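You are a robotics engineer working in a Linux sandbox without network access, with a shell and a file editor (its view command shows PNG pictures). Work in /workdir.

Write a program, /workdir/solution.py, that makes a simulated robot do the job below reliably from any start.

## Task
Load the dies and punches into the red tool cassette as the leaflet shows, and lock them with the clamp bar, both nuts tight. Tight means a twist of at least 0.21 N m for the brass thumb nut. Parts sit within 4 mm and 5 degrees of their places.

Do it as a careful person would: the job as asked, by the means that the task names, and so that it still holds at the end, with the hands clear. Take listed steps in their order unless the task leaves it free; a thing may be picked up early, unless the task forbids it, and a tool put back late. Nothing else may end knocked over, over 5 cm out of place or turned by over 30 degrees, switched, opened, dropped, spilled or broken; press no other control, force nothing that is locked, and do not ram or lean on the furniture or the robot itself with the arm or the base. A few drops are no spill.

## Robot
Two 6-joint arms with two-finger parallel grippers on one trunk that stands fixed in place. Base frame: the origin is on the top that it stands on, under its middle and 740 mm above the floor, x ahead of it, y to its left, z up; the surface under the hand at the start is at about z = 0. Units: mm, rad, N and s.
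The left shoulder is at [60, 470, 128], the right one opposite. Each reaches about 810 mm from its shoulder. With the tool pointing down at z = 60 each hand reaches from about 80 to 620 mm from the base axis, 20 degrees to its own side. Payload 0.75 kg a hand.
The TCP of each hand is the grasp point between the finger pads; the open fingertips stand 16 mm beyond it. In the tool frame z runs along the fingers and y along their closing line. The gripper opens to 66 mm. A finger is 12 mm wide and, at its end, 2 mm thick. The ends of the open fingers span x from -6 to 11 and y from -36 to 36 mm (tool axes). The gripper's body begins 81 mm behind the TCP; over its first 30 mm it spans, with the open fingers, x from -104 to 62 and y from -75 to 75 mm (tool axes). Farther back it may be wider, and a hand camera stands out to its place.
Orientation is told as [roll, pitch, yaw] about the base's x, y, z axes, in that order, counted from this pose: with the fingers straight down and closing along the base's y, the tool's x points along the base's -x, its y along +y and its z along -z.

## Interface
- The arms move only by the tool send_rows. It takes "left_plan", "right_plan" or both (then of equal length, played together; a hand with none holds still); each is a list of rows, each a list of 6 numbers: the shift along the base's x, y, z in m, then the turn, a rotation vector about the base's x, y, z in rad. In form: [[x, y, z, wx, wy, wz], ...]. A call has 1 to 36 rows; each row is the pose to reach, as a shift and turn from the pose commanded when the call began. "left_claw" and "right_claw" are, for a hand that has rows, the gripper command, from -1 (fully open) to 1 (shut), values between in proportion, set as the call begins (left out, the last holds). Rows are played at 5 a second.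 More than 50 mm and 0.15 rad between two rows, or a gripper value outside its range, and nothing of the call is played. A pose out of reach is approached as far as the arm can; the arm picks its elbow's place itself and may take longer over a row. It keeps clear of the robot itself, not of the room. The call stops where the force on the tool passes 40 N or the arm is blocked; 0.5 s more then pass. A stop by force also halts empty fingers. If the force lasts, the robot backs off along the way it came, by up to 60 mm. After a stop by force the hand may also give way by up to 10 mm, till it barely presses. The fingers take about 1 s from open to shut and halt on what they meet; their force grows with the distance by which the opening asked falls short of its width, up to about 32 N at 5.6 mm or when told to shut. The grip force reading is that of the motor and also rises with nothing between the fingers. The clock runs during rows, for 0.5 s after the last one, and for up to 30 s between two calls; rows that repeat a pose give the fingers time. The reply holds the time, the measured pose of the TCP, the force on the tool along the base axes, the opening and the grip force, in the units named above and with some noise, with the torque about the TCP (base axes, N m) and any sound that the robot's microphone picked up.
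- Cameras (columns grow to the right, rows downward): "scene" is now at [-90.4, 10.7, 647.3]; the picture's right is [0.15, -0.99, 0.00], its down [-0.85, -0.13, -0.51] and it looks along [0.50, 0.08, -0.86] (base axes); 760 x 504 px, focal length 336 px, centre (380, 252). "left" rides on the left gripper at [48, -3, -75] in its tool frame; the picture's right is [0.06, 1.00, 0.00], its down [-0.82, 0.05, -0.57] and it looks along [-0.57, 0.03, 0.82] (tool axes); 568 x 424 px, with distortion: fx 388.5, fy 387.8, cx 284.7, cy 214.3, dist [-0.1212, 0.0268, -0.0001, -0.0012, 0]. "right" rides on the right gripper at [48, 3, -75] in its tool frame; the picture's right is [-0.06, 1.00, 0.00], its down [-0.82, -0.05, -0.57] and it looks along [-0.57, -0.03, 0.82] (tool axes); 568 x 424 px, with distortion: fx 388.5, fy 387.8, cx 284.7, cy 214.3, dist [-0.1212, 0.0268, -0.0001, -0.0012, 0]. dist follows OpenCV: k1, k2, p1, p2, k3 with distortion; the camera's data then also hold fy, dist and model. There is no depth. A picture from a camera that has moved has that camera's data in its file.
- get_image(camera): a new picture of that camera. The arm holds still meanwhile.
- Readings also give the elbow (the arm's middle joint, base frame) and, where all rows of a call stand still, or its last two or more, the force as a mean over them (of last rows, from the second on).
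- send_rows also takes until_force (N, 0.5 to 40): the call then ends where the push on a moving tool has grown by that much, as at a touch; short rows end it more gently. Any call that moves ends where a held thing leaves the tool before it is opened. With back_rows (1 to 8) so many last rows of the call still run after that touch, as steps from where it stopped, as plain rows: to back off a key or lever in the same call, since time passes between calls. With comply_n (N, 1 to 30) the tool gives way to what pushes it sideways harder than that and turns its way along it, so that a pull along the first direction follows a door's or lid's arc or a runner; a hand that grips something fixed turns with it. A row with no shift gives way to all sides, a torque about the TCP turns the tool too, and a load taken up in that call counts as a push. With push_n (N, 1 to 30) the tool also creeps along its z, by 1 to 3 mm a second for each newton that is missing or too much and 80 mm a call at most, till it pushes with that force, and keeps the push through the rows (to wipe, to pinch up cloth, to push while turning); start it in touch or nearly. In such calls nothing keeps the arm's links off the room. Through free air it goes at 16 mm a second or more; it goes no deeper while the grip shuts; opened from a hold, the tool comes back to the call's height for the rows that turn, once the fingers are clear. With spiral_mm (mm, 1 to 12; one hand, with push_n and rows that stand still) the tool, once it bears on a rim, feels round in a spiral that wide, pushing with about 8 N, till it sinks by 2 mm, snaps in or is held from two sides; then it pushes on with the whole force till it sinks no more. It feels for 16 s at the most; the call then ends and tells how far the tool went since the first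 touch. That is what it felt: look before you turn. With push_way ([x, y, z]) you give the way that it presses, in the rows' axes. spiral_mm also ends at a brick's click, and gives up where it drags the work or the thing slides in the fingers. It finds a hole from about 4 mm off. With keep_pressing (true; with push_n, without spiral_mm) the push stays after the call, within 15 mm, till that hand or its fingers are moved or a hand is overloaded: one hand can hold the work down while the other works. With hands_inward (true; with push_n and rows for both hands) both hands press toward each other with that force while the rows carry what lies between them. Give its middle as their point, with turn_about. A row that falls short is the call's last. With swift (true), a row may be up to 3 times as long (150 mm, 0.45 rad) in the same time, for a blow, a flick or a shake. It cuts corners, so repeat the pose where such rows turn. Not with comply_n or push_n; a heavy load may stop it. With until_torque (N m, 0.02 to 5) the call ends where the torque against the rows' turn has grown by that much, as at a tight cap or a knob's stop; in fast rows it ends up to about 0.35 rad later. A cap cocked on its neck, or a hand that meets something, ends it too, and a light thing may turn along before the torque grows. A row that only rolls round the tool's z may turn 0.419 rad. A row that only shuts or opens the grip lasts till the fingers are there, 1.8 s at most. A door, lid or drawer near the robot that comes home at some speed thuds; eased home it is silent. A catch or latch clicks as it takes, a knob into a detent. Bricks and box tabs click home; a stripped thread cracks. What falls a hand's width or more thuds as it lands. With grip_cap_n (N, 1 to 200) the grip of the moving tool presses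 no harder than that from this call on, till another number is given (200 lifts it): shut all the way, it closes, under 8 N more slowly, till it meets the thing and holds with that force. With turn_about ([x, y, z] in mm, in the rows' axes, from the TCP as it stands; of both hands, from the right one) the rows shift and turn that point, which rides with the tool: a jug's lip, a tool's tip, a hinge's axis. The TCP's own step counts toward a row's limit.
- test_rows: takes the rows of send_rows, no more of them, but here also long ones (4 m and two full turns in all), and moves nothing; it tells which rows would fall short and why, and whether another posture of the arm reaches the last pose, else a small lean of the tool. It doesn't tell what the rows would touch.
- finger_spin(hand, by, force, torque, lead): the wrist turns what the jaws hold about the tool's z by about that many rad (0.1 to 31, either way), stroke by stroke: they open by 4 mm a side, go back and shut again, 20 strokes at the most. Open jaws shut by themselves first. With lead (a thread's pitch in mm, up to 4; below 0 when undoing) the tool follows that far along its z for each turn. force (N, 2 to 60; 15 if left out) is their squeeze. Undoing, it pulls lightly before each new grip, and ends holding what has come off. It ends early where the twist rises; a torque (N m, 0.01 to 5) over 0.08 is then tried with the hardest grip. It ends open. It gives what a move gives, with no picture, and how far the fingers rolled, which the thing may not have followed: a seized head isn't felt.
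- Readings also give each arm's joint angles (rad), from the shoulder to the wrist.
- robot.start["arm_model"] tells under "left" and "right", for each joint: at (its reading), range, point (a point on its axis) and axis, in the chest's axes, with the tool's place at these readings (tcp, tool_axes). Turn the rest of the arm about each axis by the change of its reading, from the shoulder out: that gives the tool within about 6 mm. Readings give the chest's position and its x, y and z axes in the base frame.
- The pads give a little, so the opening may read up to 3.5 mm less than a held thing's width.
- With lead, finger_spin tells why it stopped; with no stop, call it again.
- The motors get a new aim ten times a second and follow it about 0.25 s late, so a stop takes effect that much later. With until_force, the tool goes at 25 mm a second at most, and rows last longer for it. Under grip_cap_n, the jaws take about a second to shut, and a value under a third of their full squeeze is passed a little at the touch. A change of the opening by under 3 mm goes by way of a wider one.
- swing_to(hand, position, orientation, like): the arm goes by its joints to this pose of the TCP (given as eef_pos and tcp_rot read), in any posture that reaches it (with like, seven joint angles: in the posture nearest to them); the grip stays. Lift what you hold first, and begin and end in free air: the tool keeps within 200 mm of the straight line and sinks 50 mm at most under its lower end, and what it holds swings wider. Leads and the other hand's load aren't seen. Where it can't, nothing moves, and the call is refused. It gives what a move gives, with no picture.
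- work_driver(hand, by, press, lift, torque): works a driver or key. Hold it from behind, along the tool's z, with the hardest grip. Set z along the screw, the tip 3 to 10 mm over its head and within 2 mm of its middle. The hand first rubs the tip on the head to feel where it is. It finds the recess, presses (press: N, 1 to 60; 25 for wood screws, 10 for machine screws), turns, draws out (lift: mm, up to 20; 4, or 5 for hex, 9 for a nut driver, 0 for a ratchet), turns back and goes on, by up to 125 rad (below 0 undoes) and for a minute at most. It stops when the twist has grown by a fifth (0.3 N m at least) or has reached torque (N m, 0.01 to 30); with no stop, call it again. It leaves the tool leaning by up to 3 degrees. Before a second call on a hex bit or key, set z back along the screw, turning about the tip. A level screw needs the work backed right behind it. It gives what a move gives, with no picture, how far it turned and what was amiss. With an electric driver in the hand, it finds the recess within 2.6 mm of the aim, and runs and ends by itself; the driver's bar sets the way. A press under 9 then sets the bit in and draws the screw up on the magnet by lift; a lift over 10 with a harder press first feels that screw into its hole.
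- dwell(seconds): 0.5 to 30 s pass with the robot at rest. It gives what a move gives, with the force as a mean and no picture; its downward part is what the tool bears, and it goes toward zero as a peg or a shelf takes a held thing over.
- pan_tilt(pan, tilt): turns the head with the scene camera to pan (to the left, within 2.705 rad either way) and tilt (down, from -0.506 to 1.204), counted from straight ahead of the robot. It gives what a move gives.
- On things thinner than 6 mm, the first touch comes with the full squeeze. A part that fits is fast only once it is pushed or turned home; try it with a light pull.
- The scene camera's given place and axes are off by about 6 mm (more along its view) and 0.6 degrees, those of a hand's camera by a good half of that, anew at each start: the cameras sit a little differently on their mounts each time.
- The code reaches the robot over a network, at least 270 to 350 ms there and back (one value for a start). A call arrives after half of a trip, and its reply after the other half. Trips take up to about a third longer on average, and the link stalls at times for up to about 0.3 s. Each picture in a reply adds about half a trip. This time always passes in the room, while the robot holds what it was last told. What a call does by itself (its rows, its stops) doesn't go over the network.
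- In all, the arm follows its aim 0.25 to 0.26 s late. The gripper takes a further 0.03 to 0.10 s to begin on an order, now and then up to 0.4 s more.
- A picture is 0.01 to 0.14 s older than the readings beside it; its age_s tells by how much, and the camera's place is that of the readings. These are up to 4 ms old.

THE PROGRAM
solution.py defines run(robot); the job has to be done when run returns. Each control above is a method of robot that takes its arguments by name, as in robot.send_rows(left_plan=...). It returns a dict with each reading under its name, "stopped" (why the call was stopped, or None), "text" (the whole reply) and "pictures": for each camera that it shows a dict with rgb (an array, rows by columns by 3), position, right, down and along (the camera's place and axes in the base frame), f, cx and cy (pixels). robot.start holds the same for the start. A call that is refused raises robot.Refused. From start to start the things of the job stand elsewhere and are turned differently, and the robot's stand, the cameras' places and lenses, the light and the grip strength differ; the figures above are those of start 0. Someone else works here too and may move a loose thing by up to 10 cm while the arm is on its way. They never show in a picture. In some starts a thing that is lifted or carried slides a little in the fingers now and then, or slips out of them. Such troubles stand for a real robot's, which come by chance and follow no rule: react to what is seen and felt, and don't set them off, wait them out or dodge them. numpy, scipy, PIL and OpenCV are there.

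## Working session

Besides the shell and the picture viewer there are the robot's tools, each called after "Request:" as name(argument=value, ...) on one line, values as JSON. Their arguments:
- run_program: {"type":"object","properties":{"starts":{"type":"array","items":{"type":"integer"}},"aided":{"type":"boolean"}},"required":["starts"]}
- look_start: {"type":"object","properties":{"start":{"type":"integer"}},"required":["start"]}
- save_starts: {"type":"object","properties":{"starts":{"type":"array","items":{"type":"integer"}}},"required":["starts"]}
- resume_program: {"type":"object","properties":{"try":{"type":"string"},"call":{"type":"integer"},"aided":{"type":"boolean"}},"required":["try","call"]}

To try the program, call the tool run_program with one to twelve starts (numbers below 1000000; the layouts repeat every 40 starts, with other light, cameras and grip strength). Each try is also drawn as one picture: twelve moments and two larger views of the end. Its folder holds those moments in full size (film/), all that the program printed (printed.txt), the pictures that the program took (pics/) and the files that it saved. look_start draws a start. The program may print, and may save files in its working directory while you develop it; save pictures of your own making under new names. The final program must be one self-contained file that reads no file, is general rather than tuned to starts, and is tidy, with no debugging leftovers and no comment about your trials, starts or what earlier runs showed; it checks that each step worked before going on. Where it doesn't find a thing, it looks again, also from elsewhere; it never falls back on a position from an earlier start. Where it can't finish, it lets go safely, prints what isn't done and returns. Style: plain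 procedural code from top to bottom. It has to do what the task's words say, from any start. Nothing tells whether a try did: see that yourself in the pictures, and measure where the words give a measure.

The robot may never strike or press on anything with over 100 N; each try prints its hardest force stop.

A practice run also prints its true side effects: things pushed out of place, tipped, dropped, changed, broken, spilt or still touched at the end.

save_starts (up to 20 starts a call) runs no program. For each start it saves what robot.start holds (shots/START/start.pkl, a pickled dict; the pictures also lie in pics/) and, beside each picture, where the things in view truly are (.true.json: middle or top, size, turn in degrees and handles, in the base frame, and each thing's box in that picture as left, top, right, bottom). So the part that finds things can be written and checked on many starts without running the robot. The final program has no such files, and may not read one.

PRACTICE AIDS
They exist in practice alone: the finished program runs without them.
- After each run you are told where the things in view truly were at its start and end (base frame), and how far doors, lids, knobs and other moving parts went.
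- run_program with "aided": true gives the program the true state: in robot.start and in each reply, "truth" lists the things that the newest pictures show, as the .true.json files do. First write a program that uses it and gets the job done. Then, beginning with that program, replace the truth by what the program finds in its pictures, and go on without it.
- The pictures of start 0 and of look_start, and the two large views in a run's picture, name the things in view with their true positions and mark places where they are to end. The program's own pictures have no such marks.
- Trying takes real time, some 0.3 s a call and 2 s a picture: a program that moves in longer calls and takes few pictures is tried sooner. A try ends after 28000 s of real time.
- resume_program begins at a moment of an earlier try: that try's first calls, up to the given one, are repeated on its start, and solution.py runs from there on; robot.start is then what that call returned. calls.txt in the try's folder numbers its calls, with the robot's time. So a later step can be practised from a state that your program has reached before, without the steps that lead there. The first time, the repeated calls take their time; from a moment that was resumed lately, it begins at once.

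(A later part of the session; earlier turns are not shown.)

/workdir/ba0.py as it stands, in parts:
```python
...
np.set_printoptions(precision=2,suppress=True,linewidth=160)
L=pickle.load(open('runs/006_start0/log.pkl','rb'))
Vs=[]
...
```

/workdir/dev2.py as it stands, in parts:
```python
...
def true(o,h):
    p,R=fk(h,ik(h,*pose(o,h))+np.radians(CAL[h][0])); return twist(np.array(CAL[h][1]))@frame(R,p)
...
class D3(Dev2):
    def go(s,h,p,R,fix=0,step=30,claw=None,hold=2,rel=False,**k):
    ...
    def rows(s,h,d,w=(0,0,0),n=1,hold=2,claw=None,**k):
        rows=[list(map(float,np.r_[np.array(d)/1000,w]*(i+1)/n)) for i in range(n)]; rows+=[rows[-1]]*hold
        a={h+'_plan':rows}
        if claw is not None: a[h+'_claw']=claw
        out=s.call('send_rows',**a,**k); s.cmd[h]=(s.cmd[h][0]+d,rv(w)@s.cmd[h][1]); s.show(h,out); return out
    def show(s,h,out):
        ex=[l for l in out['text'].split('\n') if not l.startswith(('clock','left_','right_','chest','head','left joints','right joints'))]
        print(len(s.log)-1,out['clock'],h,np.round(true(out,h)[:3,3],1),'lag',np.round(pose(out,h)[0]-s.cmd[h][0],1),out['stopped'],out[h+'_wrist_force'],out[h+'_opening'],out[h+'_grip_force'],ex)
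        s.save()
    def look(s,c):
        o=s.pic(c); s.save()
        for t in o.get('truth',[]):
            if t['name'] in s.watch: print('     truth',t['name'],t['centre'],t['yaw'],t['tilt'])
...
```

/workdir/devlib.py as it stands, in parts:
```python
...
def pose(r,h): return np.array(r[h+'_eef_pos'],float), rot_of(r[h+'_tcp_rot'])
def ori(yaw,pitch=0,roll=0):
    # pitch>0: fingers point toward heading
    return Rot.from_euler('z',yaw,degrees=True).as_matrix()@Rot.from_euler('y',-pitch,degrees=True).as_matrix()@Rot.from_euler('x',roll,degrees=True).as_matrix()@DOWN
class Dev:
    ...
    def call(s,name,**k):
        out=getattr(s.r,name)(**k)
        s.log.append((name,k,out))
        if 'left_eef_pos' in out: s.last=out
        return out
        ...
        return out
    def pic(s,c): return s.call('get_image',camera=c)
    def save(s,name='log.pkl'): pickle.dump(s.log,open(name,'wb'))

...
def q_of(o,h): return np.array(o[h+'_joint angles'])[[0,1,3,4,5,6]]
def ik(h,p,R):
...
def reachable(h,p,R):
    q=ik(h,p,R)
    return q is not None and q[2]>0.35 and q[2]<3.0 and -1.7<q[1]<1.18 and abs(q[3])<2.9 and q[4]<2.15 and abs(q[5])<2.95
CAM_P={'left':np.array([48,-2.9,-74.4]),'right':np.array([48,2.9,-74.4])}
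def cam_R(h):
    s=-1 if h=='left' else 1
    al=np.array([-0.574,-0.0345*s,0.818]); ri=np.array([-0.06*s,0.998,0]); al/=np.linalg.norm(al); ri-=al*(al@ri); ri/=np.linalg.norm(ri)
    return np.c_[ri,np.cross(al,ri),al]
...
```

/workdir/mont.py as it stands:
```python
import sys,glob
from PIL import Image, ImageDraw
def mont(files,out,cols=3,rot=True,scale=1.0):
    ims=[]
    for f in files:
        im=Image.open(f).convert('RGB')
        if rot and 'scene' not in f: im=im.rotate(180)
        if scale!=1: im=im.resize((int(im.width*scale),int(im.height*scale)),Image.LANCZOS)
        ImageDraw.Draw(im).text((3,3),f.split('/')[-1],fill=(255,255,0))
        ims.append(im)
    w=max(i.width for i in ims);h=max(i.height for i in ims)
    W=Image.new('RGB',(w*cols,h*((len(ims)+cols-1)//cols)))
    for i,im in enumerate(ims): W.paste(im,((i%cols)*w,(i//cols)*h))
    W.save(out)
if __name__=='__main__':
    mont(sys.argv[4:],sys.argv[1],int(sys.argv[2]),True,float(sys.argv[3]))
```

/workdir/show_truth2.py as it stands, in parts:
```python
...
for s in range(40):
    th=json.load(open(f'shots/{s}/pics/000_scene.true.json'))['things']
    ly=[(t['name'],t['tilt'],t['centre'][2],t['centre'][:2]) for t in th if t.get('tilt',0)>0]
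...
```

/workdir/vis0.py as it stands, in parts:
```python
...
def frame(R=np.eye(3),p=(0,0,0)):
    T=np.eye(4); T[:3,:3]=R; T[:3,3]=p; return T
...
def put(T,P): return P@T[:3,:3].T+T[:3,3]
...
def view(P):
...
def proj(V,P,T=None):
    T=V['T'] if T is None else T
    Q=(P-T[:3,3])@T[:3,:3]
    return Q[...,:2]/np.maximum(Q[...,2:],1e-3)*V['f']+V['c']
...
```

Request:
resume_program(try="009_start0", call=24, aided=true)

```text
start 0: the program ran to its end; ended at 65 s after 7 calls; force stops 0; side effects: none; picture: runs/010_start0/film.png
truly, at the start (base frame, mm): green-banded die middle [211.0, 476.0, 17.0], turned 12.0 degrees; red-banded die middle [323.0, 212.0, 10.0], turned -63.0 degrees; blue-banded die middle [345.0, 485.0, 17.0], turned -14.0 degrees; yellow-banded die middle [145.0, 205.0, 30.0], turned 171.0 degrees; ear punch middle [469.0, -227.0, 40.0], turned -63.0 degrees; orange-banded punch middle [452.0, -343.0, 40.0], turned -121.0 degrees; blue-banded punch middle [127.0, -145.0, 40.0], turned 12.0 degrees; ear punch middle [423.0, -149.0, 40.0], turned -160.0 degrees; clamp bar middle [409.0, 67.0, 47.0], turned -80.0 degrees; brass thumb nut middle [452.0, 264.0, 9.0], turned 44.0 degrees; brass thumb nut middle [333.0, -139.0, 9.0], turned -40.0 degrees; leaflet middle [598.0, 96.0, 133.0], turned -93.0 degrees; ring binder middle [620.0, 560.0, 159.0], turned -88.0 degrees
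truly, at the end (base frame, mm): green-banded die middle [211.0, 476.0, 17.0], turned 12.0 degrees; red-banded die middle [323.0, 212.0, 10.0], turned -63.0 degrees; blue-banded die middle [345.0, 485.0, 17.0], turned -14.0 degrees; yellow-banded die middle [145.0, 205.0, 30.0], turned 171.0 degrees; ear punch middle [321.0, -168.0, 27.0], turned -90.0 degrees; orange-banded punch middle [452.0, -343.0, 40.0], turned -121.0 degrees; blue-banded punch middle [127.0, -145.0, 40.0], turned 12.0 degrees; ear punch middle [322.0, -23.0, 50.0], turned -90.0 degrees; clamp bar middle [409.0, 67.0, 47.0], turned -80.0 degrees; brass thumb nut middle [452.0, 264.0, 9.0], turned 44.0 degrees; brass thumb nut middle [321.0, -127.0, 9.0], turned -49.0 degrees; leaflet middle [598.0, 96.0, 133.0], turned -93.0 degrees; ring binder middle [620.0, 560.0, 159.0], turned -88.0 degrees
1 57.5 right [ 467.5 -219.5  167.8] lag [ 0.7  1.  -0.9] None [0.3, 0.6, -13.3] 13.5 32.3 []
     inhand [ 2.4 -0.8 34.6] -63.0 4
2 58.7 right [ 451.1 -204.9  173.6] lag [1.5 0.2 4.5] None [20.8, 18.1, 0.3] 13.5 31.8 []
     inhand [ 2.3 -0.9 34.2] -51.0 3
3 60.0 right [ 435.  -190.6  174.3] lag [ 2.6 -0.8  4.8] None [18.4, 18.0, 0.5] 13.5 32.2 []
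     inhand [ 2.2 -0.1 33.9] -38.0 3
4 61.3 right [ 417.2 -175.7  175. ] lag [ 2.1 -1.2  5.2] None [17.1, 16.8, -0.5] 13.5 32.3 []
     inhand [ 2.6 -0.  34.5] -25.0 3
5 62.6 right [ 401.6 -160.9  175.9] lag [ 3.7 -1.6  5.7] None [16.9, 18.1, -0.9] 13.5 31.7 []
     inhand [ 3.3 -0.3 37.3] -12.0 3
6 64.1 right [ 384.  -146.   185.9] lag [ 3.4 -1.8 15.2] None [12.7, 14.8, 3.6] 0.0 0.1 []
     inhand [ 90.3 -22.2 135.7] -65.0 88
7 65.2 right [ 382.9 -144.9  184.9] lag [ 19.3 -15.7  14.2] stopped in row 1 (right hand): the held thing left the tool; the commanded pose is now the measured one [-2.7, -3.6, -2.6] 0.0 24.8 ['stopped in row 1 (right hand): the held thing left the tool; the commanded pose is now the measured one']
     inhand [101.5 -17.2 136.8] -90.0 99
```

```bash
cd /workdir
cat > solution.py <<'E'
import sys, os
sys.path.insert(0,'/workdir')
from dev2 import *
def down(D,h,p,R,zs,**k):
    for z in zs: D.go(h,[p[0],p[1],z],R,rel=True,step=8,hold=2,**k)
def run(robot):
    D=D3(robot); D.watch=()
    D.go('left',[250,330,220],ori(-45))
    D.go('right',[250,-230,220],ori(60,20))
    h='left'; D.watch=('clamp bar',); p=[409.57,66.99]; R=ori(-80.2)
    D.go(h,[*p,200],R,claw=0); D.go(h,[*p,150],R); down(D,h,p,R,(120,105,90)); D.look(h)
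    D.rows(h,[0,0,0],claw=1,hold=8); D.rows(h,[0,0,100],n=8); D.look(h)
    R=ori(-90); p=[290.2,29.8]; D.go(h,[*p,200],R); down(D,h,p,R,(180,170,160,152)); D.look(h); D.look('scene')
    D.go('right',[170,-190,110],ori(50,20)); D.look('right')
    down(D,h,p,R,(146,)); D.look('right'); down(D,h,p,R,(138,)); D.look('right'); down(D,h,p,R,(130,)); D.look('right'); down(D,h,p,R,(120,)); D.look('right')
    D.rows(h,[0,0,0],claw=0,hold=6); D.rows(h,[0,0,100],n=5); D.look('right')
    D.go(h,[250,330,220],ori(-45))
    h='right'; D.watch=('brass thumb nut',); p=[332.86,-139.02]; R=ori(0)
    D.go(h,[170,-190,200],ori(30)); D.go(h,[*p,200],R,claw=-0.3); D.go(h,[*p,100],R); down(D,h,p,R,(70,50,35,20)); D.look(h)
    D.rows(h,[0,0,0],claw=1,hold=8); D.rows(h,[0,0,100],n=8); D.look(h)
    R=ori(90); p=[290.2,29.8-118]; D.go(h,[*p,130],R); down(D,h,p,R,(105,90,80)); D.look(h)
    D.go('left',[170,100,150],ori(-60,25)); D.look('left')
    down(D,h,p,R,(70,)); D.look('left'); D.look(h)
E
```

```text
(no output)
```

Request:
run_program(starts=[0], aided=true)

```text
start 0: the program ran to its end; ended at 94 s after 53 calls; force stops 0; side effects: tl nut1 is still touched; picture: runs/011_start0/film.png
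truly, at the start (base frame, mm): green-banded die middle [211.0, 476.0, 17.0], turned 12.0 degrees; red-banded die middle [323.0, 212.0, 10.0], turned -63.0 degrees; blue-banded die middle [345.0, 485.0, 17.0], turned -14.0 degrees; yellow-banded die middle [145.0, 205.0, 30.0], turned 171.0 degrees; ear punch middle [469.0, -227.0, 40.0], turned -63.0 degrees; orange-banded punch middle [452.0, -343.0, 40.0], turned -121.0 degrees; blue-banded punch middle [127.0, -145.0, 40.0], turned 12.0 degrees; ear punch middle [423.0, -149.0, 40.0], turned -160.0 degrees; clamp bar middle [409.0, 67.0, 47.0], turned -80.0 degrees; brass thumb nut middle [452.0, 264.0, 9.0], turned 44.0 degrees; brass thumb nut middle [333.0, -139.0, 9.0], turned -40.0 degrees; leaflet middle [598.0, 96.0, 133.0], turned -93.0 degrees; ring binder middle [620.0, 560.0, 159.0], turned -88.0 degrees
truly, at the end (base frame, mm): green-banded die middle [211.0, 476.0, 17.0], turned 12.0 degrees; yellow-banded die middle [145.0, 205.0, 30.0], turned 171.0 degrees; ear punch middle [469.0, -227.0, 40.0], turned -63.0 degrees; orange-banded punch middle [452.0, -343.0, 40.0], turned -121.0 degrees; blue-banded punch middle [127.0, -145.0, 40.0], turned 12.0 degrees; ear punch middle [423.0, -149.0, 40.0], turned -160.0 degrees; clamp bar middle [290.0, 29.0, 79.0], turned -90.0 degrees; brass thumb nut middle [452.0, 264.0, 9.0], turned 44.0 degrees; brass thumb nut middle [290.0, -88.0, 58.0], turned 49.0 degrees; leaflet middle [598.0, 96.0, 133.0], turned -93.0 degrees
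[ 332.1 -140.8  109.6] lag [-0.8 -1.7  9.5] None [0.0, 2.4, 6.6] 43.2 0.2 []
   -> [ 333. -139.  100.] err [-0.8 -1.7  9.6] [ 0.7 -0.4 -0. ]
36 63.9 right [ 332.9 -138.7   69.7] lag [-0.8 -1.4  9.2] None [2.2, 1.5, 5.9] 43.2 0.0 []
   -> [ 333. -139.   70.] err [ 0.   0.3 -0.3] [ 0.4 -0.3 -0. ]
37 65.8 right [ 332.5 -138.9   48.8] lag [-1.2 -1.3  8.1] None [1.6, 0.2, 6.4] 43.2 0.1 []
   -> [ 333. -139.   50.] err [-0.4  0.1 -1.2] [-0.3  0.2 -0. ]
38 67.7 right [ 333.2 -138.6   34.9] lag [-0.9 -0.9  8. ] None [0.9, 1.8, 5.8] 43.2 0.0 []
   -> [ 333. -139.   35.] err [ 0.3  0.4 -0.1] [0.1 0.1 0. ]
39 69.4 right [ 333.7 -139.3   29.5] lag [-0.1 -1.1 17.4] None [1.8, 0.7, 21.7] 41.7 0.2 []
   -> [ 333. -139.   20.] err [ 0.8 -0.2  9.5] [ 0.3 -0.5  0.4]
     truth brass thumb nut [452.0, 264.0, 9.0] 44.0 0
     truth brass thumb nut [333.0, -139.0, 9.0] -40.0 0
41 73.1 right [ 333.3 -139.5   22.3] lag [-0.4 -1.4 10.3] None [-5.1, -6.1, 7.6] 28.5 32.1 []
42 76.0 right [ 331.3 -142.1   99.4] lag [ -2.5  -3.7 -12.4] None [-0.1, 1.6, -9.9] 28.3 32.0 []
     truth brass thumb nut [452.0, 264.0, 9.0] 44.0 0
     truth brass thumb nut [330.0, -143.0, 86.0] -41.0 3
44 80.7 right [289.5 -91.2 135. ] lag [-0.8 -3.   5. ] None [-10.2, -14.9, -4.4] 28.3 32.2 []
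   -> [290. -88. 130.] err [-0.7 -3.   5. ] [ 0.1  1.3 -0.4]
45 82.8 right [291.1 -87.7 109. ] lag [ 0.1 -2.4  9. ] None [2.0, 1.2, 6.6] 28.3 31.9 []
   -> [290. -88. 105.] err [0.9 0.5 4. ] [0.1 0.2 0.2]
46 84.7 right [289.9 -86.7  89.2] lag [-0.2 -0.9  8.2] None [1.5, 1.1, 5.6] 28.3 32.2 []
   -> [290. -88.  90.] err [-0.3  1.5 -0.8] [0.1 0.2 0.3]
47 86.4 right [289.7 -88.1  80.3] lag [-0.7 -0.8  8.5] None [1.4, 1.9, 5.3] 28.3 31.8 []
   -> [290. -88.  80.] err [-0.5  0.1  0.3] [-0.1 -0.3 -0.3]
     truth brass thumb nut [452.0, 264.0, 9.0] 44.0 0
     truth brass thumb nut [289.0, -89.0, 66.0] 49.0 1
49 90.0 left [169.  103.  150.9] lag [-1.1  2.9  0.9] None [-0.8, 7.1, -0.1] 32.7 0.0 []
   -> [170 100 150] err [-1.   3.   0.9] [-0.1  0.3 -0.2]
     truth brass thumb nut [452.0, 264.0, 9.0] 44.0 0
     truth brass thumb nut [289.0, -89.0, 65.0] 49.0 1
51 92.3 right [289.5 -87.5  72.2] lag [-1.7 -0.7  8.8] None [1.6, 2.6, 5.1] 28.3 32.0 []
   -> [290. -88.  70.] err [-0.7  0.7  2.2] [ 0.2 -0.3  0.2]
     truth brass thumb nut [452.0, 264.0, 9.0] 44.0 0
     truth brass thumb nut [290.0, -88.0, 58.0] 49.0 0
     truth brass thumb nut [452.0, 264.0, 9.0] 44.0 0
     truth brass thumb nut [290.0, -88.0, 58.0] 49.0 0
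```

```bash
cd /workdir && head -c 5200 runs/011_start0/printed.txt | cut -c1-190 | grep -v '^   ->' | head -42; ls runs/011_start0/pics | grep png | tr '\n' ' '; P=runs/011_start0/pics; python3 mont.py pics/a.png 3 1.0 $(ls $P/*.png | sed -n '6p;8p;10p;11p;14p;16p;17p;18p;19p')
```

```text
1 2.5 left [252.  329.2 221.9] lag [ 1.9 -0.8  2. ] None [7.3, -7.3, 3.8] 66.2 0.1 []
2 5.8 right [ 248.5 -228.6  224. ] lag [-1.6  1.4  4.2] None [8.0, 9.6, 5.9] 65.9 0.1 []
3 9.4 left [410.7  69.1 205.6] lag [1.1 2.  5.6] None [-0.1, -0.2, 3.1] 32.9 0.0 []
4 11.1 left [408.5  71.2 126.2] lag [ -1.1   4.2 -23.4] None [1.0, -1.9, -5.5] 32.9 0.1 []
5 12.6 left [412.8  65.  124. ] lag [  2.1   2.2 -19.5] None [12.3, -14.6, 0.9] 32.9 0.0 []
6 14.5 left [407.9  68.2 104.5] lag [  0.5   3.5 -20.1] None [19.3, -20.1, 2.3] 32.9 0.0 []
7 16.2 left [409.3  66.1 100.8] lag [ 0.2  2.6 -9.4] None [10.5, -12.5, 3.8] 32.9 0.0 []
     truth clamp bar [409.0, 67.0, 47.0] -80.0 0
9 19.7 left [408.2  66.1 100.8] lag [-0.9  2.6 -9.4] None [5.3, -6.1, 3.0] 15.6 31.9 []
10 22.6 left [409.9  64.  208.9] lag [ 0.9 -0.2 -1.3] None [0.8, -0.5, 1.7] 15.6 32.0 []
     truth clamp bar [410.0, 64.0, 155.0] -80.0 2
12 25.5 left [293.5  28.3 177.5] lag [  3.2  -1.4 -22.1] None [13.4, -23.8, 3.3] 15.6 31.8 []
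13 27.0 left [289.9  29.8 181.6] lag [  3.   -1.4 -20.5] None [13.8, -25.8, 3.6] 15.6 32.2 []
14 28.7 left [289.6  31.4 170.2] lag [  2.4   0.2 -20.3] None [13.0, -24.1, 0.9] 15.6 32.1 []
15 30.4 left [289.6  30.1 163.9] lag [  1.8   0.5 -16.4] None [10.9, -19.3, 3.1] 15.6 31.8 []
16 32.1 left [288.8  31.2 158.2] lag [  0.4   1.8 -10.4] None [5.6, -12.6, 3.5] 15.6 32.2 []
     truth clamp bar [289.0, 32.0, 101.0] -90.0 0
     truth clamp bar [289.0, 32.0, 101.0] -90.0 0
19 35.5 right [ 171.8 -192.3  122.4] lag [ 1.5 -2.2 12.2] None [-0.2, -1.2, 4.9] 65.9 0.0 []
     truth clamp bar [289.0, 32.0, 101.0] -90.0 0
21 37.8 left [289.7  29.8 155.3] lag [-0.1  1.9 -1.2] None [1.8, -3.9, 4.1] 15.6 32.3 []
     truth clamp bar [290.0, 30.0, 98.0] -90.0 1
23 40.4 left [289.8  29.4 138.7] lag [-0.4  1.5 -0.5] None [1.7, -4.0, 3.7] 15.6 32.1 []
     truth clamp bar [289.0, 30.0, 81.0] -90.0 1
25 42.7 left [290.2  29.2 136.2] lag [-0.4  0.8  5.7] None [5.3, -11.0, 16.6] 15.6 32.2 []
     truth clamp bar [290.0, 30.0, 79.0] -90.0 0
27 45.2 left [290.3  28.4 133.4] lag [-0.3 -0.6 18.8] None [3.4, -6.3, 24.2] 15.6 32.0 []
     truth clamp bar [290.0, 29.0, 79.0] -90.0 0
29 48.3 left [290.1  28.8 116.9] lag [-0.5 -0.1  2.5] None [-0.8, -1.6, 5.2] 32.7 0.1 []
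30 50.6 left [290.8  30.8 212. ] lag [ 0.1  1.2 -2.3] None [-10.7, 20.5, -10.3] 32.7 0.1 []
     truth clamp bar [290.0, 29.0, 79.0] -90.0 0
32 54.7 left [250.7 327.5 222.5] lag [ 0.7 -2.5  2.5] None [8.6, -7.8, 5.1] 32.7 0.1 []
33 57.0 right [ 168.3 -191.8  206.5] lag [-1.7 -1.7  6.4] None [-4.9, -10.4, -6.8] 65.9 0.1 []
34 59.5 right [ 330.9 -141.9  203.7] lag [-2.  -2.8  3.6] None [-12.1, -12.5, -7.4] 43.2 0.2 []
35 61.6 right [ 332.1 -140.8  109.6] lag [-0.8 -1.7  9.5] None [0.0, 2.4, 6.6] 43.2 0.2 []
36 63.9 right [ 332.9 -138.7   69.7] lag [-0.8 -1.4  9.2] None [2.2, 1.5, 5.9] 43.2 0.0 []
37 65.8 right [ 332.5 -138.9   48.8] lag [-1.2 -1.3  8.1] None [1.6, 0.2, 6.4] 43.2 0.1 []
38 67.7 right [ 333.2 -138.6   34.9] lag [-0.9 -0.9  8. ] None [0.9, 1.8, 5.8] 43.2 0.0 []
39 69.4 right [ 333.7 -139.3   29.5] lag [-0.1 -1.1 17.4] None [1.8, 0.7, 21.7] 41.7 0.2 []
     truth brass thumb nut [452.0, 264.0, 9.0] 44.0 0
     truth brass thumb nut [333.0, -139.0, 9.0] -40.0 0
41 73.1 right [ 333.3 -139.5   22.3] lag [-0.4 -1.4 10.3] None [-5.1, -6.1, 7.6] 28.5 32.1 []
000_left.png 000_right.png 000_scene.png 011_left.png 015_left.png 022_left.png 023_scene.png 025_right.png 027_right.png 030_right.png 032_right.png 035_right.png 039_right.png 051_right.png 055_right.png 061_right.png 064_left.png 066_left.png 067_right.png 
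```

View /workdir/pics/a.png

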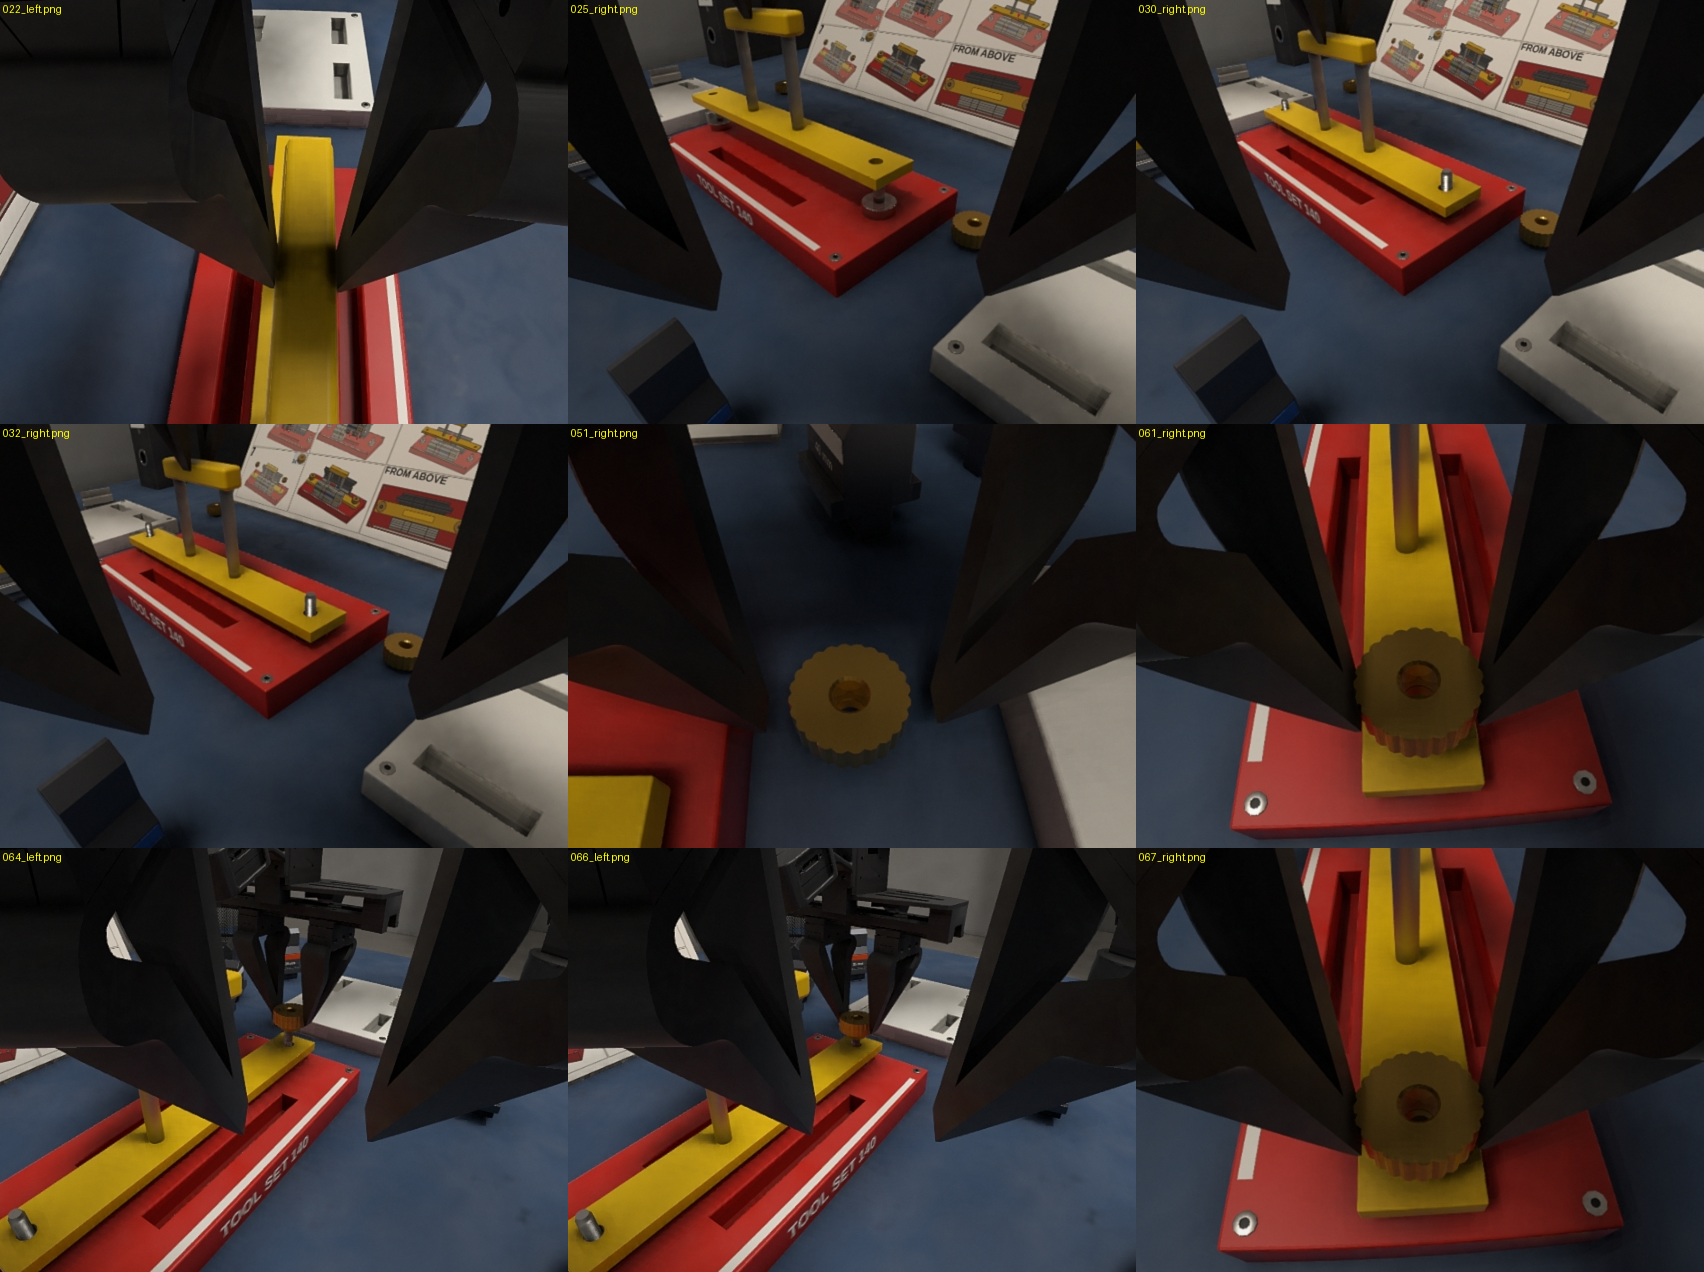

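```bash
cd /workdir && cat > solution.py <<'E'
import sys, os
sys.path.insert(0,'/workdir')
from dev2 import *
def nut(D): print('    ',[(t['centre'],t['yaw'],t['tilt']) for t in D.last['truth'] if 'nut' in t['name'] and t['centre'][0]<400],np.round(q_of(D.last,'right'),2),D.last['right_ft_torque'])
def run(robot):
    D=D3(robot); h='right'
    D.go('left',[170,160,150],ori(-60,25))
    D.rows(h,[0,0,-2],n=2); nut(D)
    t0=time.time()
    for i in range(5):
        o=D.call('finger_spin',hand=h,by=[3,6,31,31,10][i],force=15,torque=0.3,lead=1.25); D.show(h,o); nut(D); print(time.time()-t0, [k for k in o if not k.startswith(('left','right'))])
        D.look('left'); D.look(h)
E
```

```text
(no output)
```

Request:
resume_program(try="011_start0", call=51, aided=true)

```text
start 0: the program ran to its end; ended at 285 s after 17 calls; force stops 0; side effects: tl bar is still touched; tl nut1 is still touched; picture: runs/012_start0/film.png
truly, at the start (base frame, mm): green-banded die middle [211.0, 476.0, 17.0], turned 12.0 degrees; red-banded die middle [323.0, 212.0, 10.0], turned -63.0 degrees; blue-banded die middle [345.0, 485.0, 17.0], turned -14.0 degrees; yellow-banded die middle [145.0, 205.0, 30.0], turned 171.0 degrees; ear punch middle [469.0, -227.0, 40.0], turned -63.0 degrees; orange-banded punch middle [452.0, -343.0, 40.0], turned -121.0 degrees; blue-banded punch middle [127.0, -145.0, 40.0], turned 12.0 degrees; ear punch middle [423.0, -149.0, 40.0], turned -160.0 degrees; clamp bar middle [409.0, 67.0, 47.0], turned -80.0 degrees; brass thumb nut middle [452.0, 264.0, 9.0], turned 44.0 degrees; brass thumb nut middle [333.0, -139.0, 9.0], turned -40.0 degrees; leaflet middle [598.0, 96.0, 133.0], turned -93.0 degrees; ring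 binder middle [620.0, 560.0, 159.0], turned -88.0 degrees
truly, at the end (base frame, mm): green-banded die middle [211.0, 476.0, 17.0], turned 12.0 degrees; red-banded die middle [323.0, 212.0, 10.0], turned -63.0 degrees; yellow-banded die middle [145.0, 205.0, 30.0], turned 171.0 degrees; ear punch middle [469.0, -227.0, 40.0], turned -63.0 degrees; orange-banded punch middle [452.0, -343.0, 40.0], turned -121.0 degrees; blue-banded punch middle [127.0, -145.0, 40.0], turned 12.0 degrees; ear punch middle [423.0, -149.0, 40.0], turned -160.0 degrees; clamp bar middle [289.0, 30.0, 79.0], turned -90.0 degrees; brass thumb nut middle [452.0, 264.0, 9.0], turned 44.0 degrees; brass thumb nut middle [290.0, -88.0, 55.0], turned 1.0 degrees; leaflet middle [598.0, 96.0, 133.0], turned -93.0 degrees
1 94.0 left [169.1 159.5 144.7] lag [-0.9 -0.5 -5.2] None [3.2, -12.8, 1.6] 32.4 0.1 []
   -> [170 160 150] err [-0.9 -0.5 -5.3] [ 0.6  0.2 -0.3]
2 95.7 right [290.4 -87.8  70.2] lag [ 0.8 -0.1 -0.1] None [1.9, 3.6, 8.3] 28.2 32.0 []
     [([290.0, -88.0, 56.0], 48.0, 0)] [ 1.02  0.39  1.57 -0.01  1.21 -0.56] [-0.36, 0.13, 0.0]
3 104.1 right [289.6 -89.   67.6] lag [ 0.  -1.3 -2.7] None [1.7, 3.4, 5.0] 44.2 0.1 ['fingers rolled: 3.002', 'strokes: 2']
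     [([290.0, -88.0, 56.0], -125.0, 0)] [ 1.02  0.39  1.57 -0.01  1.2   2.43] [-0.34, 0.31, -0.01]
6.4176013469696045 ['stopped', 'text', 'clock', 'chest position', 'chest axes', 'head pan, tilt', 'fingers rolled', 'strokes', 'truth', 'pictures']
6 176.2 right [292.4 -89.   59.9] lag [  2.7  -1.3 -10.3] None [-0.4, 1.9, 4.5] 66.1 0.2 ['fingers rolled: 1.658', 'strokes: 4']
     [([290.0, -88.0, 55.0], 138.0, 0)] [1.   0.42 1.56 0.02 1.21 3.06] [-0.06, -0.09, 0.01]
57.43314242362976 ['stopped', 'text', 'clock', 'chest position', 'chest axes', 'head pan, tilt', 'fingers rolled', 'strokes', 'truth', 'pictures']
9 208.6 right [289.9 -89.2  62.2] lag [ 0.2 -1.4 -7.9] the arm has no room for the strokes [-0.4, 3.8, 2.9] 29.2 16.0 ['fingers rolled: 0.244', 'strokes: 3', 'stopped: the arm has no room for the strokes']
     [([290.0, -88.0, 55.0], 125.0, 0)] [1.   0.42 1.55 0.03 1.23 3.06] [-0.38, 0.08, 0.04]
81.07551860809326 ['stopped', 'text', 'clock', 'chest position', 'chest axes', 'head pan, tilt', 'fingers rolled', 'strokes', 'truth', 'pictures']
12 272.4 right [290.1 -86.3  56.5] lag [  0.3   1.5 -13.7] None [3.4, 6.8, 1.8] 65.9 0.1 ['fingers rolled: 2.182', 'strokes: 3']
     [([290.0, -88.0, 55.0], 2.0, 0)] [1.   0.43 1.56 0.05 1.2  2.27] [-0.29, 0.34, 0.0]
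122.56911849975586 ['stopped', 'text', 'clock', 'chest position', 'chest axes', 'head pan, tilt', 'fingers rolled', 'strokes', 'truth', 'pictures']
15 283.1 right [293.6 -88.3  56.1] lag [  3.8  -0.5 -14.1] the jaws are shut, and hold nothing [0.2, -0.1, -0.9] 33.0 15.2 ['fingers rolled: 0.0', 'strokes: 0', 'stopped: the jaws are shut, and hold nothing']
     [([290.0, -88.0, 55.0], 1.0, 0)] [0.99 0.43 1.56 0.04 1.2  2.28] [0.04, -0.35, -0.11]
133.50475907325745 ['stopped', 'text', 'clock', 'chest position', 'chest axes', 'head pan, tilt', 'fingers rolled', 'strokes', 'truth', 'pictures']
```

```bash
cd /workdir && cat > solution.py <<'E'
import sys, os
sys.path.insert(0,'/workdir')
from dev2 import *
def nut(D,tag):
    o=D.last; print(tag,o['clock'],np.round(true(o,'right')[:3,3],1),[(t['centre'],t['yaw'],t['tilt']) for t in o['truth'] if 'nut' in t['name'] and t['centre'][0]<400],np.round(q_of(o,'right')[5],3),o['right_ft_torque'][2],o['right_wrist_force'][2],o['right_opening'],o['right_grip_force'],o['stopped'],[l for l in o['text'].split('\n') if 'sound' in l or 'heard' in l])
def spin(D,h,a,lead,step=0.4,**k):
    R=pose(D.last,h)[1]; n=int(np.ceil(abs(a)/step)); z=R[:,2]
    rows=[list(map(float,np.r_[z*lead/1000*(i+1)/n,z*a*(i+1)/n])) for i in range(n)]
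    return D.call('send_rows',**{h+'_plan':rows},**k)
def run(robot):
    D=D3(robot); h='right'; t0=time.time()
    D.go('left',[170,160,150],ori(-60,25))
    D.rows(h,[0,0,-2],n=2); nut(D,'set')
    for i in range(12):
        a=2.6-q_of(D.last,h)[5]
        o=spin(D,h,a,0,until_torque=0.15); nut(D,'fwd')
        if o['stopped']: break
        D.call('send_rows',right_plan=[[0]*6],right_claw=1-37/33); 
        spin(D,h,-5.2,0); 
        T=true(D.last,h); d=np.array([290.2,-88.2,69-(i+1)*1.0])-T[:3,3]
        D.call('send_rows',right_plan=[list(np.r_[d/1000,0,0,0])]); nut(D,'   back')
        D.call('send_rows',right_plan=[[0]*6],right_claw=1)
    for i in range(6):
        spin(D,h,0.02,0); nut(D,'tight')
    D.look('left'); D.look(h); print(time.time()-t0)
E
```

```text
(no output)
```

Request:
resume_program(try="011_start0", call=51, aided=true)

```text
start 0: the program ran to its end; ended at 179 s after 41 calls; force stops 0; side effects: tl nut1 is still touched; picture: runs/013_start0/film.png
truly, at the start (base frame, mm): green-banded die middle [211.0, 476.0, 17.0], turned 12.0 degrees; red-banded die middle [323.0, 212.0, 10.0], turned -63.0 degrees; blue-banded die middle [345.0, 485.0, 17.0], turned -14.0 degrees; yellow-banded die middle [145.0, 205.0, 30.0], turned 171.0 degrees; ear punch middle [469.0, -227.0, 40.0], turned -63.0 degrees; orange-banded punch middle [452.0, -343.0, 40.0], turned -121.0 degrees; blue-banded punch middle [127.0, -145.0, 40.0], turned 12.0 degrees; ear punch middle [423.0, -149.0, 40.0], turned -160.0 degrees; clamp bar middle [409.0, 67.0, 47.0], turned -80.0 degrees; brass thumb nut middle [452.0, 264.0, 9.0], turned 44.0 degrees; brass thumb nut middle [333.0, -139.0, 9.0], turned -40.0 degrees; leaflet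 middle [598.0, 96.0, 133.0], turned -93.0 degrees; ring binder middle [620.0, 560.0, 159.0], turned -88.0 degrees
truly, at the end (base frame, mm): green-banded die middle [211.0, 476.0, 17.0], turned 12.0 degrees; red-banded die middle [323.0, 212.0, 10.0], turned -63.0 degrees; yellow-banded die middle [145.0, 205.0, 30.0], turned 171.0 degrees; ear punch middle [469.0, -227.0, 40.0], turned -63.0 degrees; orange-banded punch middle [452.0, -343.0, 40.0], turned -121.0 degrees; blue-banded punch middle [127.0, -145.0, 40.0], turned 12.0 degrees; ear punch middle [423.0, -149.0, 40.0], turned -160.0 degrees; clamp bar middle [290.0, 30.0, 79.0], turned -90.0 degrees; brass thumb nut middle [452.0, 264.0, 9.0], turned 44.0 degrees; brass thumb nut middle [290.0, -88.0, 50.0], turned 154.0 degrees; leaflet middle [598.0, 96.0, 133.0], turned -93.0 degrees
1 94.0 left [169.8 159.4 144.7] lag [-0.2 -0.6 -5.2] None [3.2, -12.8, 1.8] 32.4 0.1 []
   -> [170 160 150] err [-0.2 -0.6 -5.3] [ 0.6  0.2 -0.4]
2 95.7 right [290.4 -87.8  70.2] lag [ 0.8 -0.1 -0.1] None [2.0, 3.5, 8.4] 28.2 32.0 []
set 95.7 [290.4 -87.8  70.2] [([290.0, -88.0, 56.0], 48.0, 0)] -0.565 0.0 8.4 28.2 32.0 None []
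fwd 98.7 [290.  -88.3  69.4] [([290.0, -88.0, 56.0], -134.0, 0)] 2.588 0.11 3.5 28.2 32.0 None []
   back 105.3 [289.5 -88.5  67.5] [([290.0, -88.0, 56.0], -134.0, 0)] -2.59 -0.09 -1.2 37.2 0.1 None []
fwd 110.5 [290.4 -88.   66.5] [([290.0, -88.0, 54.0], -74.0, 0)] 2.573 0.04 6.9 28.5 32.1 None []
   back 117.3 [288.5 -89.7  59.9] [([290.0, -88.0, 54.0], -74.0, 0)] -2.592 0.02 -6.8 37.3 0.0 None []
fwd 122.1 [290.8 -88.1  66.4] [([290.0, -88.0, 53.0], -15.0, 0)] 2.559 0.13 2.6 28.5 31.9 None []
   back 128.8 [289.2 -89.6  60.8] [([290.0, -88.0, 53.0], -15.0, 0)] -2.599 0.02 -7.9 37.6 0.1 None []
fwd 135.8 [291.2 -85.9  70.8] [([290.0, -88.0, 52.0], 45.0, 0)] 2.557 0.0 2.2 28.3 31.8 None []
   back 142.5 [290.4 -87.7  68.2] [([290.0, -88.0, 52.0], 45.0, 0)] -2.611 -0.03 2.5 37.6 0.0 None []
fwd 148.7 [291.2 -86.   70. ] [([290.0, -88.0, 51.0], 104.0, 0)] 2.571 0.09 7.9 28.4 32.0 None []
   back 155.5 [289.4 -87.9  66.2] [([290.0, -88.0, 51.0], 104.0, 0)] -2.599 -0.01 3.0 37.5 0.1 None []
fwd 162.3 [291.5 -86.4  66.8] [([290.0, -88.0, 50.0], 163.0, 0)] 2.583 0.04 10.4 28.8 32.2 None []
   back 169.0 [289.5 -88.8  61. ] [([290.0, -88.0, 50.0], 165.0, 0)] -2.602 -0.03 4.2 36.7 0.0 None []
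fwd 171.5 [287.6 -88.3  64.6] [([290.0, -88.0, 50.0], 160.0, 0)] -2.56 -0.02 0.5 28.8 32.1 stopped in row 2 (right hand): the torque grew by the amount asked; the commanded pose is now the measured one []
tight 172.6 [287.6 -88.3  64.6] [([290.0, -88.0, 50.0], 160.0, 0)] -2.555 0.08 11.0 28.8 32.5 None []
tight 173.6 [287.6 -88.3  64.6] [([290.0, -88.0, 50.0], 159.0, 0)] -2.536 0.06 5.5 28.8 32.2 None []
tight 174.8 [287.6 -88.2  64.6] [([290.0, -88.0, 50.0], 158.0, 0)] -2.517 0.11 4.7 28.8 32.3 None []
tight 175.9 [287.5 -88.1  64.5] [([290.0, -88.0, 50.0], 157.0, 0)] -2.498 0.13 2.6 28.8 31.7 None []
tight 176.9 [287.5 -88.1  64.5] [([290.0, -88.0, 50.0], 156.0, 0)] -2.478 0.07 3.9 28.8 32.2 None []
tight 178.0 [287.5 -88.   64.5] [([290.0, -88.0, 50.0], 154.0, 0)] -2.459 0.08 1.9 28.8 31.8 None []
83.69533061981201
```

```bash
cd /workdir
cat > surv0.py <<'E'
from devlib import *
from vis0 import *
import pickle,json
F=np.diag([-1.,-1,1])
L=pickle.load(open('runs/006_start0/log.pkl','rb'))
ims=[view(o['pictures']['left']) for n,k,o in L if n=='get_image' and 'left' in o['pictures']]
mx=np.percentile([V['img'].max(2) for V in ims],92,axis=0)
m=cv2.morphologyEx((mx<62).astype(np.uint8),cv2.MORPH_OPEN,np.ones((5,5))); m=cv2.morphologyEx(m,cv2.MORPH_CLOSE,np.ones((31,31))); m=cv2.dilate(m,np.ones((25,25)))
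ok=cv2.erode((ims[0]['ok']&(m==0)).astype(np.uint8),np.ones((15,15)))>0
P=[]
for s in range(40):
    for t in json.load(open(f'shots/{s}/pics/000_scene.true.json'))['things']:
        if any(k in t['name'] for k in('die','punch','nut','bar')): P.append(t['centre'])
P=np.array(P); print(P.min(0),P.max(0))
g=np.array([(x,y,20) for x in range(10,540,25) for y in range(-10,590,25) if np.hypot(x-60,y-470)>130 and np.hypot(x,y)>80],float)
rng=np.random.default_rng(0); C=[]
hand=np.array([(x,y,z) for x in(-120,62) for y in(-75,75) for z in(-75,-140)]+[(0,0,16),(0,0,-260)],float)
while len(C)<4000:
    v=(rng.integers(12,40)*10,rng.integers(8,55)*10,rng.integers(20,29)*10,rng.integers(-17,12)*10,rng.choice([-20,-10,0,10,20,30]))
    R=ori(v[3],v[4]); q=ik('left',v[:3],R)
    if q is None or not reachable('left',v[:3],R) or q[2]<0.8 or q[4]<0.7 or q[4]>1.95 or abs(q[5])>2.2 or q[2]>2.5: continue
    H=put(frame(R,v[:3]),hand)
    if H[:,0].max()>440 or np.hypot(H[:,0],H[:,1]).min()<130 or H[:,2].min()<190 or np.hypot(v[0]-60,v[1]-470)<190: continue
    T=frame(R,v[:3])@frame(cam_R('left')@F,CAM_P['left']); V=dict(T=T,f=388,c=np.array([310,230]))
    uv=proj(V,g).round().astype(int); d=g-T[:3,3]; r=np.linalg.norm(d,axis=1)
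    vis=(uv[:,0]>0)&(uv[:,0]<620)&(uv[:,1]>0)&(uv[:,1]<460)&(r<520)
    vis[vis]=ok[uv[vis,1],uv[vis,0]]
    C.append((v,q,vis*np.minimum(1,400/r)**2,d/r[:,None]))
def score(S):
    W=np.array([C[i][2] for i in S]); D=np.array([C[i][3] for i in S])
    pair=np.einsum('ig,jg,ijg->ijg',W,W,np.minimum(1,np.linalg.norm(D[:,None]-D[None],axis=3)/0.5)).max((0,1))
    Q=np.array([C[i][1] for i in S])
    return (W.max(0)+pair+0.3*np.minimum(W.sum(0),3)/3).mean()+0.1*np.minimum(Q.std(0)/[.5,.4,.4,.35,.35,1],1).sum()/2,W,pair
S=list(rng.integers(0,4000,8)); best=score(S)[0]
for it in range(14000):
    S2=list(S); S2[it%8]=rng.integers(4000); s=score(S2)[0]
    if s>best: S,best=S2,s
s,W,pair=score(S); print(s,(W.max(0)>0).mean(),(pair>0.3).mean())
for i in sorted(S,key=lambda i:C[i][1][5]): print(tuple(int(x) for x in C[i][0]),np.round(C[i][1],2))
print(g[pair<0.3][:,:2].astype(int).tolist())
E
python3 surv0.py
```

```text
[ -52. -536.    9.] [562. 564.  47.]
2.3327254010294975 1.0 0.915929203539823
(290, 300, 220, -140, 30) [ 0.33 -0.11  1.81  0.45  1.71 -2.11]
(320, 130, 280, -160, -20) [ 1.08  0.2   1.17 -0.35  1.7  -1.77]
(250, 520, 250, -10, -20) [-0.15 -0.33  1.87 -0.12  1.92 -0.34]
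(320, 360, 220, -10, 30) [ 0.52 -0.58  2.21 -0.2   1.02  0.41]
(260, 190, 220, -30, 30) [ 1.11 -0.33  2.03 -0.33  1.02  0.7 ]
(230, 310, 270, 70, -20) [ 0.46 -0.47  1.92  0.35  1.64  1.71]
(170, 110, 270, 40, -20) [ 1.1  -0.01  1.48  0.34  1.59  1.81]
(310, 110, 250, 50, 30) [ 1.17  0.43  0.99 -0.5   1.94  1.91]
[[10, 240], [85, 240], [110, -10], [110, 340], [135, -10], [135, 340], [160, 340], [160, 365], [160, 565], [185, 290], [335, -10], [335, 15], [360, -10], [360, 15], [360, 40], [385, 340], [410, 315], [435, 565], [460, 565], [485, 40], [485, 565], [510, -10], [510, 15], [510, 165], [510, 190], [535, -10], [535, 15], [535, 40], [535, 65], [535, 140], [535, 165], [535, 190], [535, 415], [535, 440], [535, 465], [535, 490], [535, 515], [535, 540]]
```

```bash
cd /workdir && python3 - <<'E'
import json,numpy as np,cv2
from PIL import Image
im=np.full((760,1300,3),255,np.uint8)
def px(x,y): return int(650-y),int(660-x)
cnt={}
for s in range(40):
    seen=[]
    for c in ('scene','left','right'):
        for t in json.load(open(f'shots/{s}/pics/000_{c}.true.json'))['things']:
            if t['centre'] in [u['centre'] for u in seen]: continue
            seen.append(t)
    n=0
    for t in seen:
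        k=[k for k in('die','punch','nut','bar') if k in t['name']]
        if not k: continue
        n+=1; col={'die':(0,140,0),'punch':(0,0,0),'nut':(200,120,0),'bar':(220,0,0)}[k[0]]
        cv2.circle(im,px(*t['centre'][:2]),7 if t['tilt'] else 4,col,1 if t['tilt'] else -1)
        x,y=t['centre'][:2]
        if x<20 or x>505 or min(np.hypot(x-60,abs(y)-470),999)<140 or np.hypot(x,y)<110: print(s,t['name'],t['centre'],t['yaw'],t['tilt'])
    if n!=11: print('start',s,'n',n)
for y in(-470,470):
    cv2.circle(im,px(60,y),590,(0,0,255)); cv2.circle(im,px(60,y),100,(0,0,255))
cv2.circle(im,px(0,0),45,(0,0,255))
for x in range(-100,700,100): cv2.line(im,px(x,-650),px(x,650),(220,220,220)); cv2.putText(im,str(x),px(x,645),0,.4,(0,0,0))
Image.fromarray(im).save('pics/a.png')
E
```

```text
2 blue-banded punch [514.0, -281.0, 40.0] 175.0 0
3 green-banded die [508.0, 247.0, 30.0] -86.0 0
4 brass thumb nut [69.0, -58.0, 9.0] 32.0 0
8 blue-banded die [193.0, 501.0, 17.0] -85.0 98
10 red-banded die [95.0, 342.0, 30.0] 104.0 0
13 orange-banded punch [509.0, -243.0, 40.0] 70.0 0
16 green-banded die [514.0, 294.0, 30.0] 100.0 0
16 orange-banded punch [16.0, -128.0, 40.0] -78.0 0
21 brass thumb nut [-29.0, 164.0, 9.0] -27.0 0
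22 orange-banded punch [62.0, -69.0, 40.0] -60.0 0
24 green-banded die [196.0, 440.0, 17.0] 17.0 98
28 red-banded die [508.0, 381.0, 30.0] -172.0 0
29 yellow-banded die [562.0, 298.0, 30.0] 118.0 0
34 green-banded die [507.0, 320.0, 30.0] 149.0 0
34 yellow-banded die [189.0, 476.0, 17.0] 13.0 98
38 brass thumb nut [-52.0, 186.0, 9.0] 142.0 0
39 green-banded die [91.0, 47.0, 30.0] -101.0 0
39 red-banded die [550.0, 253.0, 30.0] 52.0 0
39 ear punch [550.0, -305.0, 40.0] 3.0 0
39 blue-banded punch [14.0, -180.0, 40.0] -82.0 0
```

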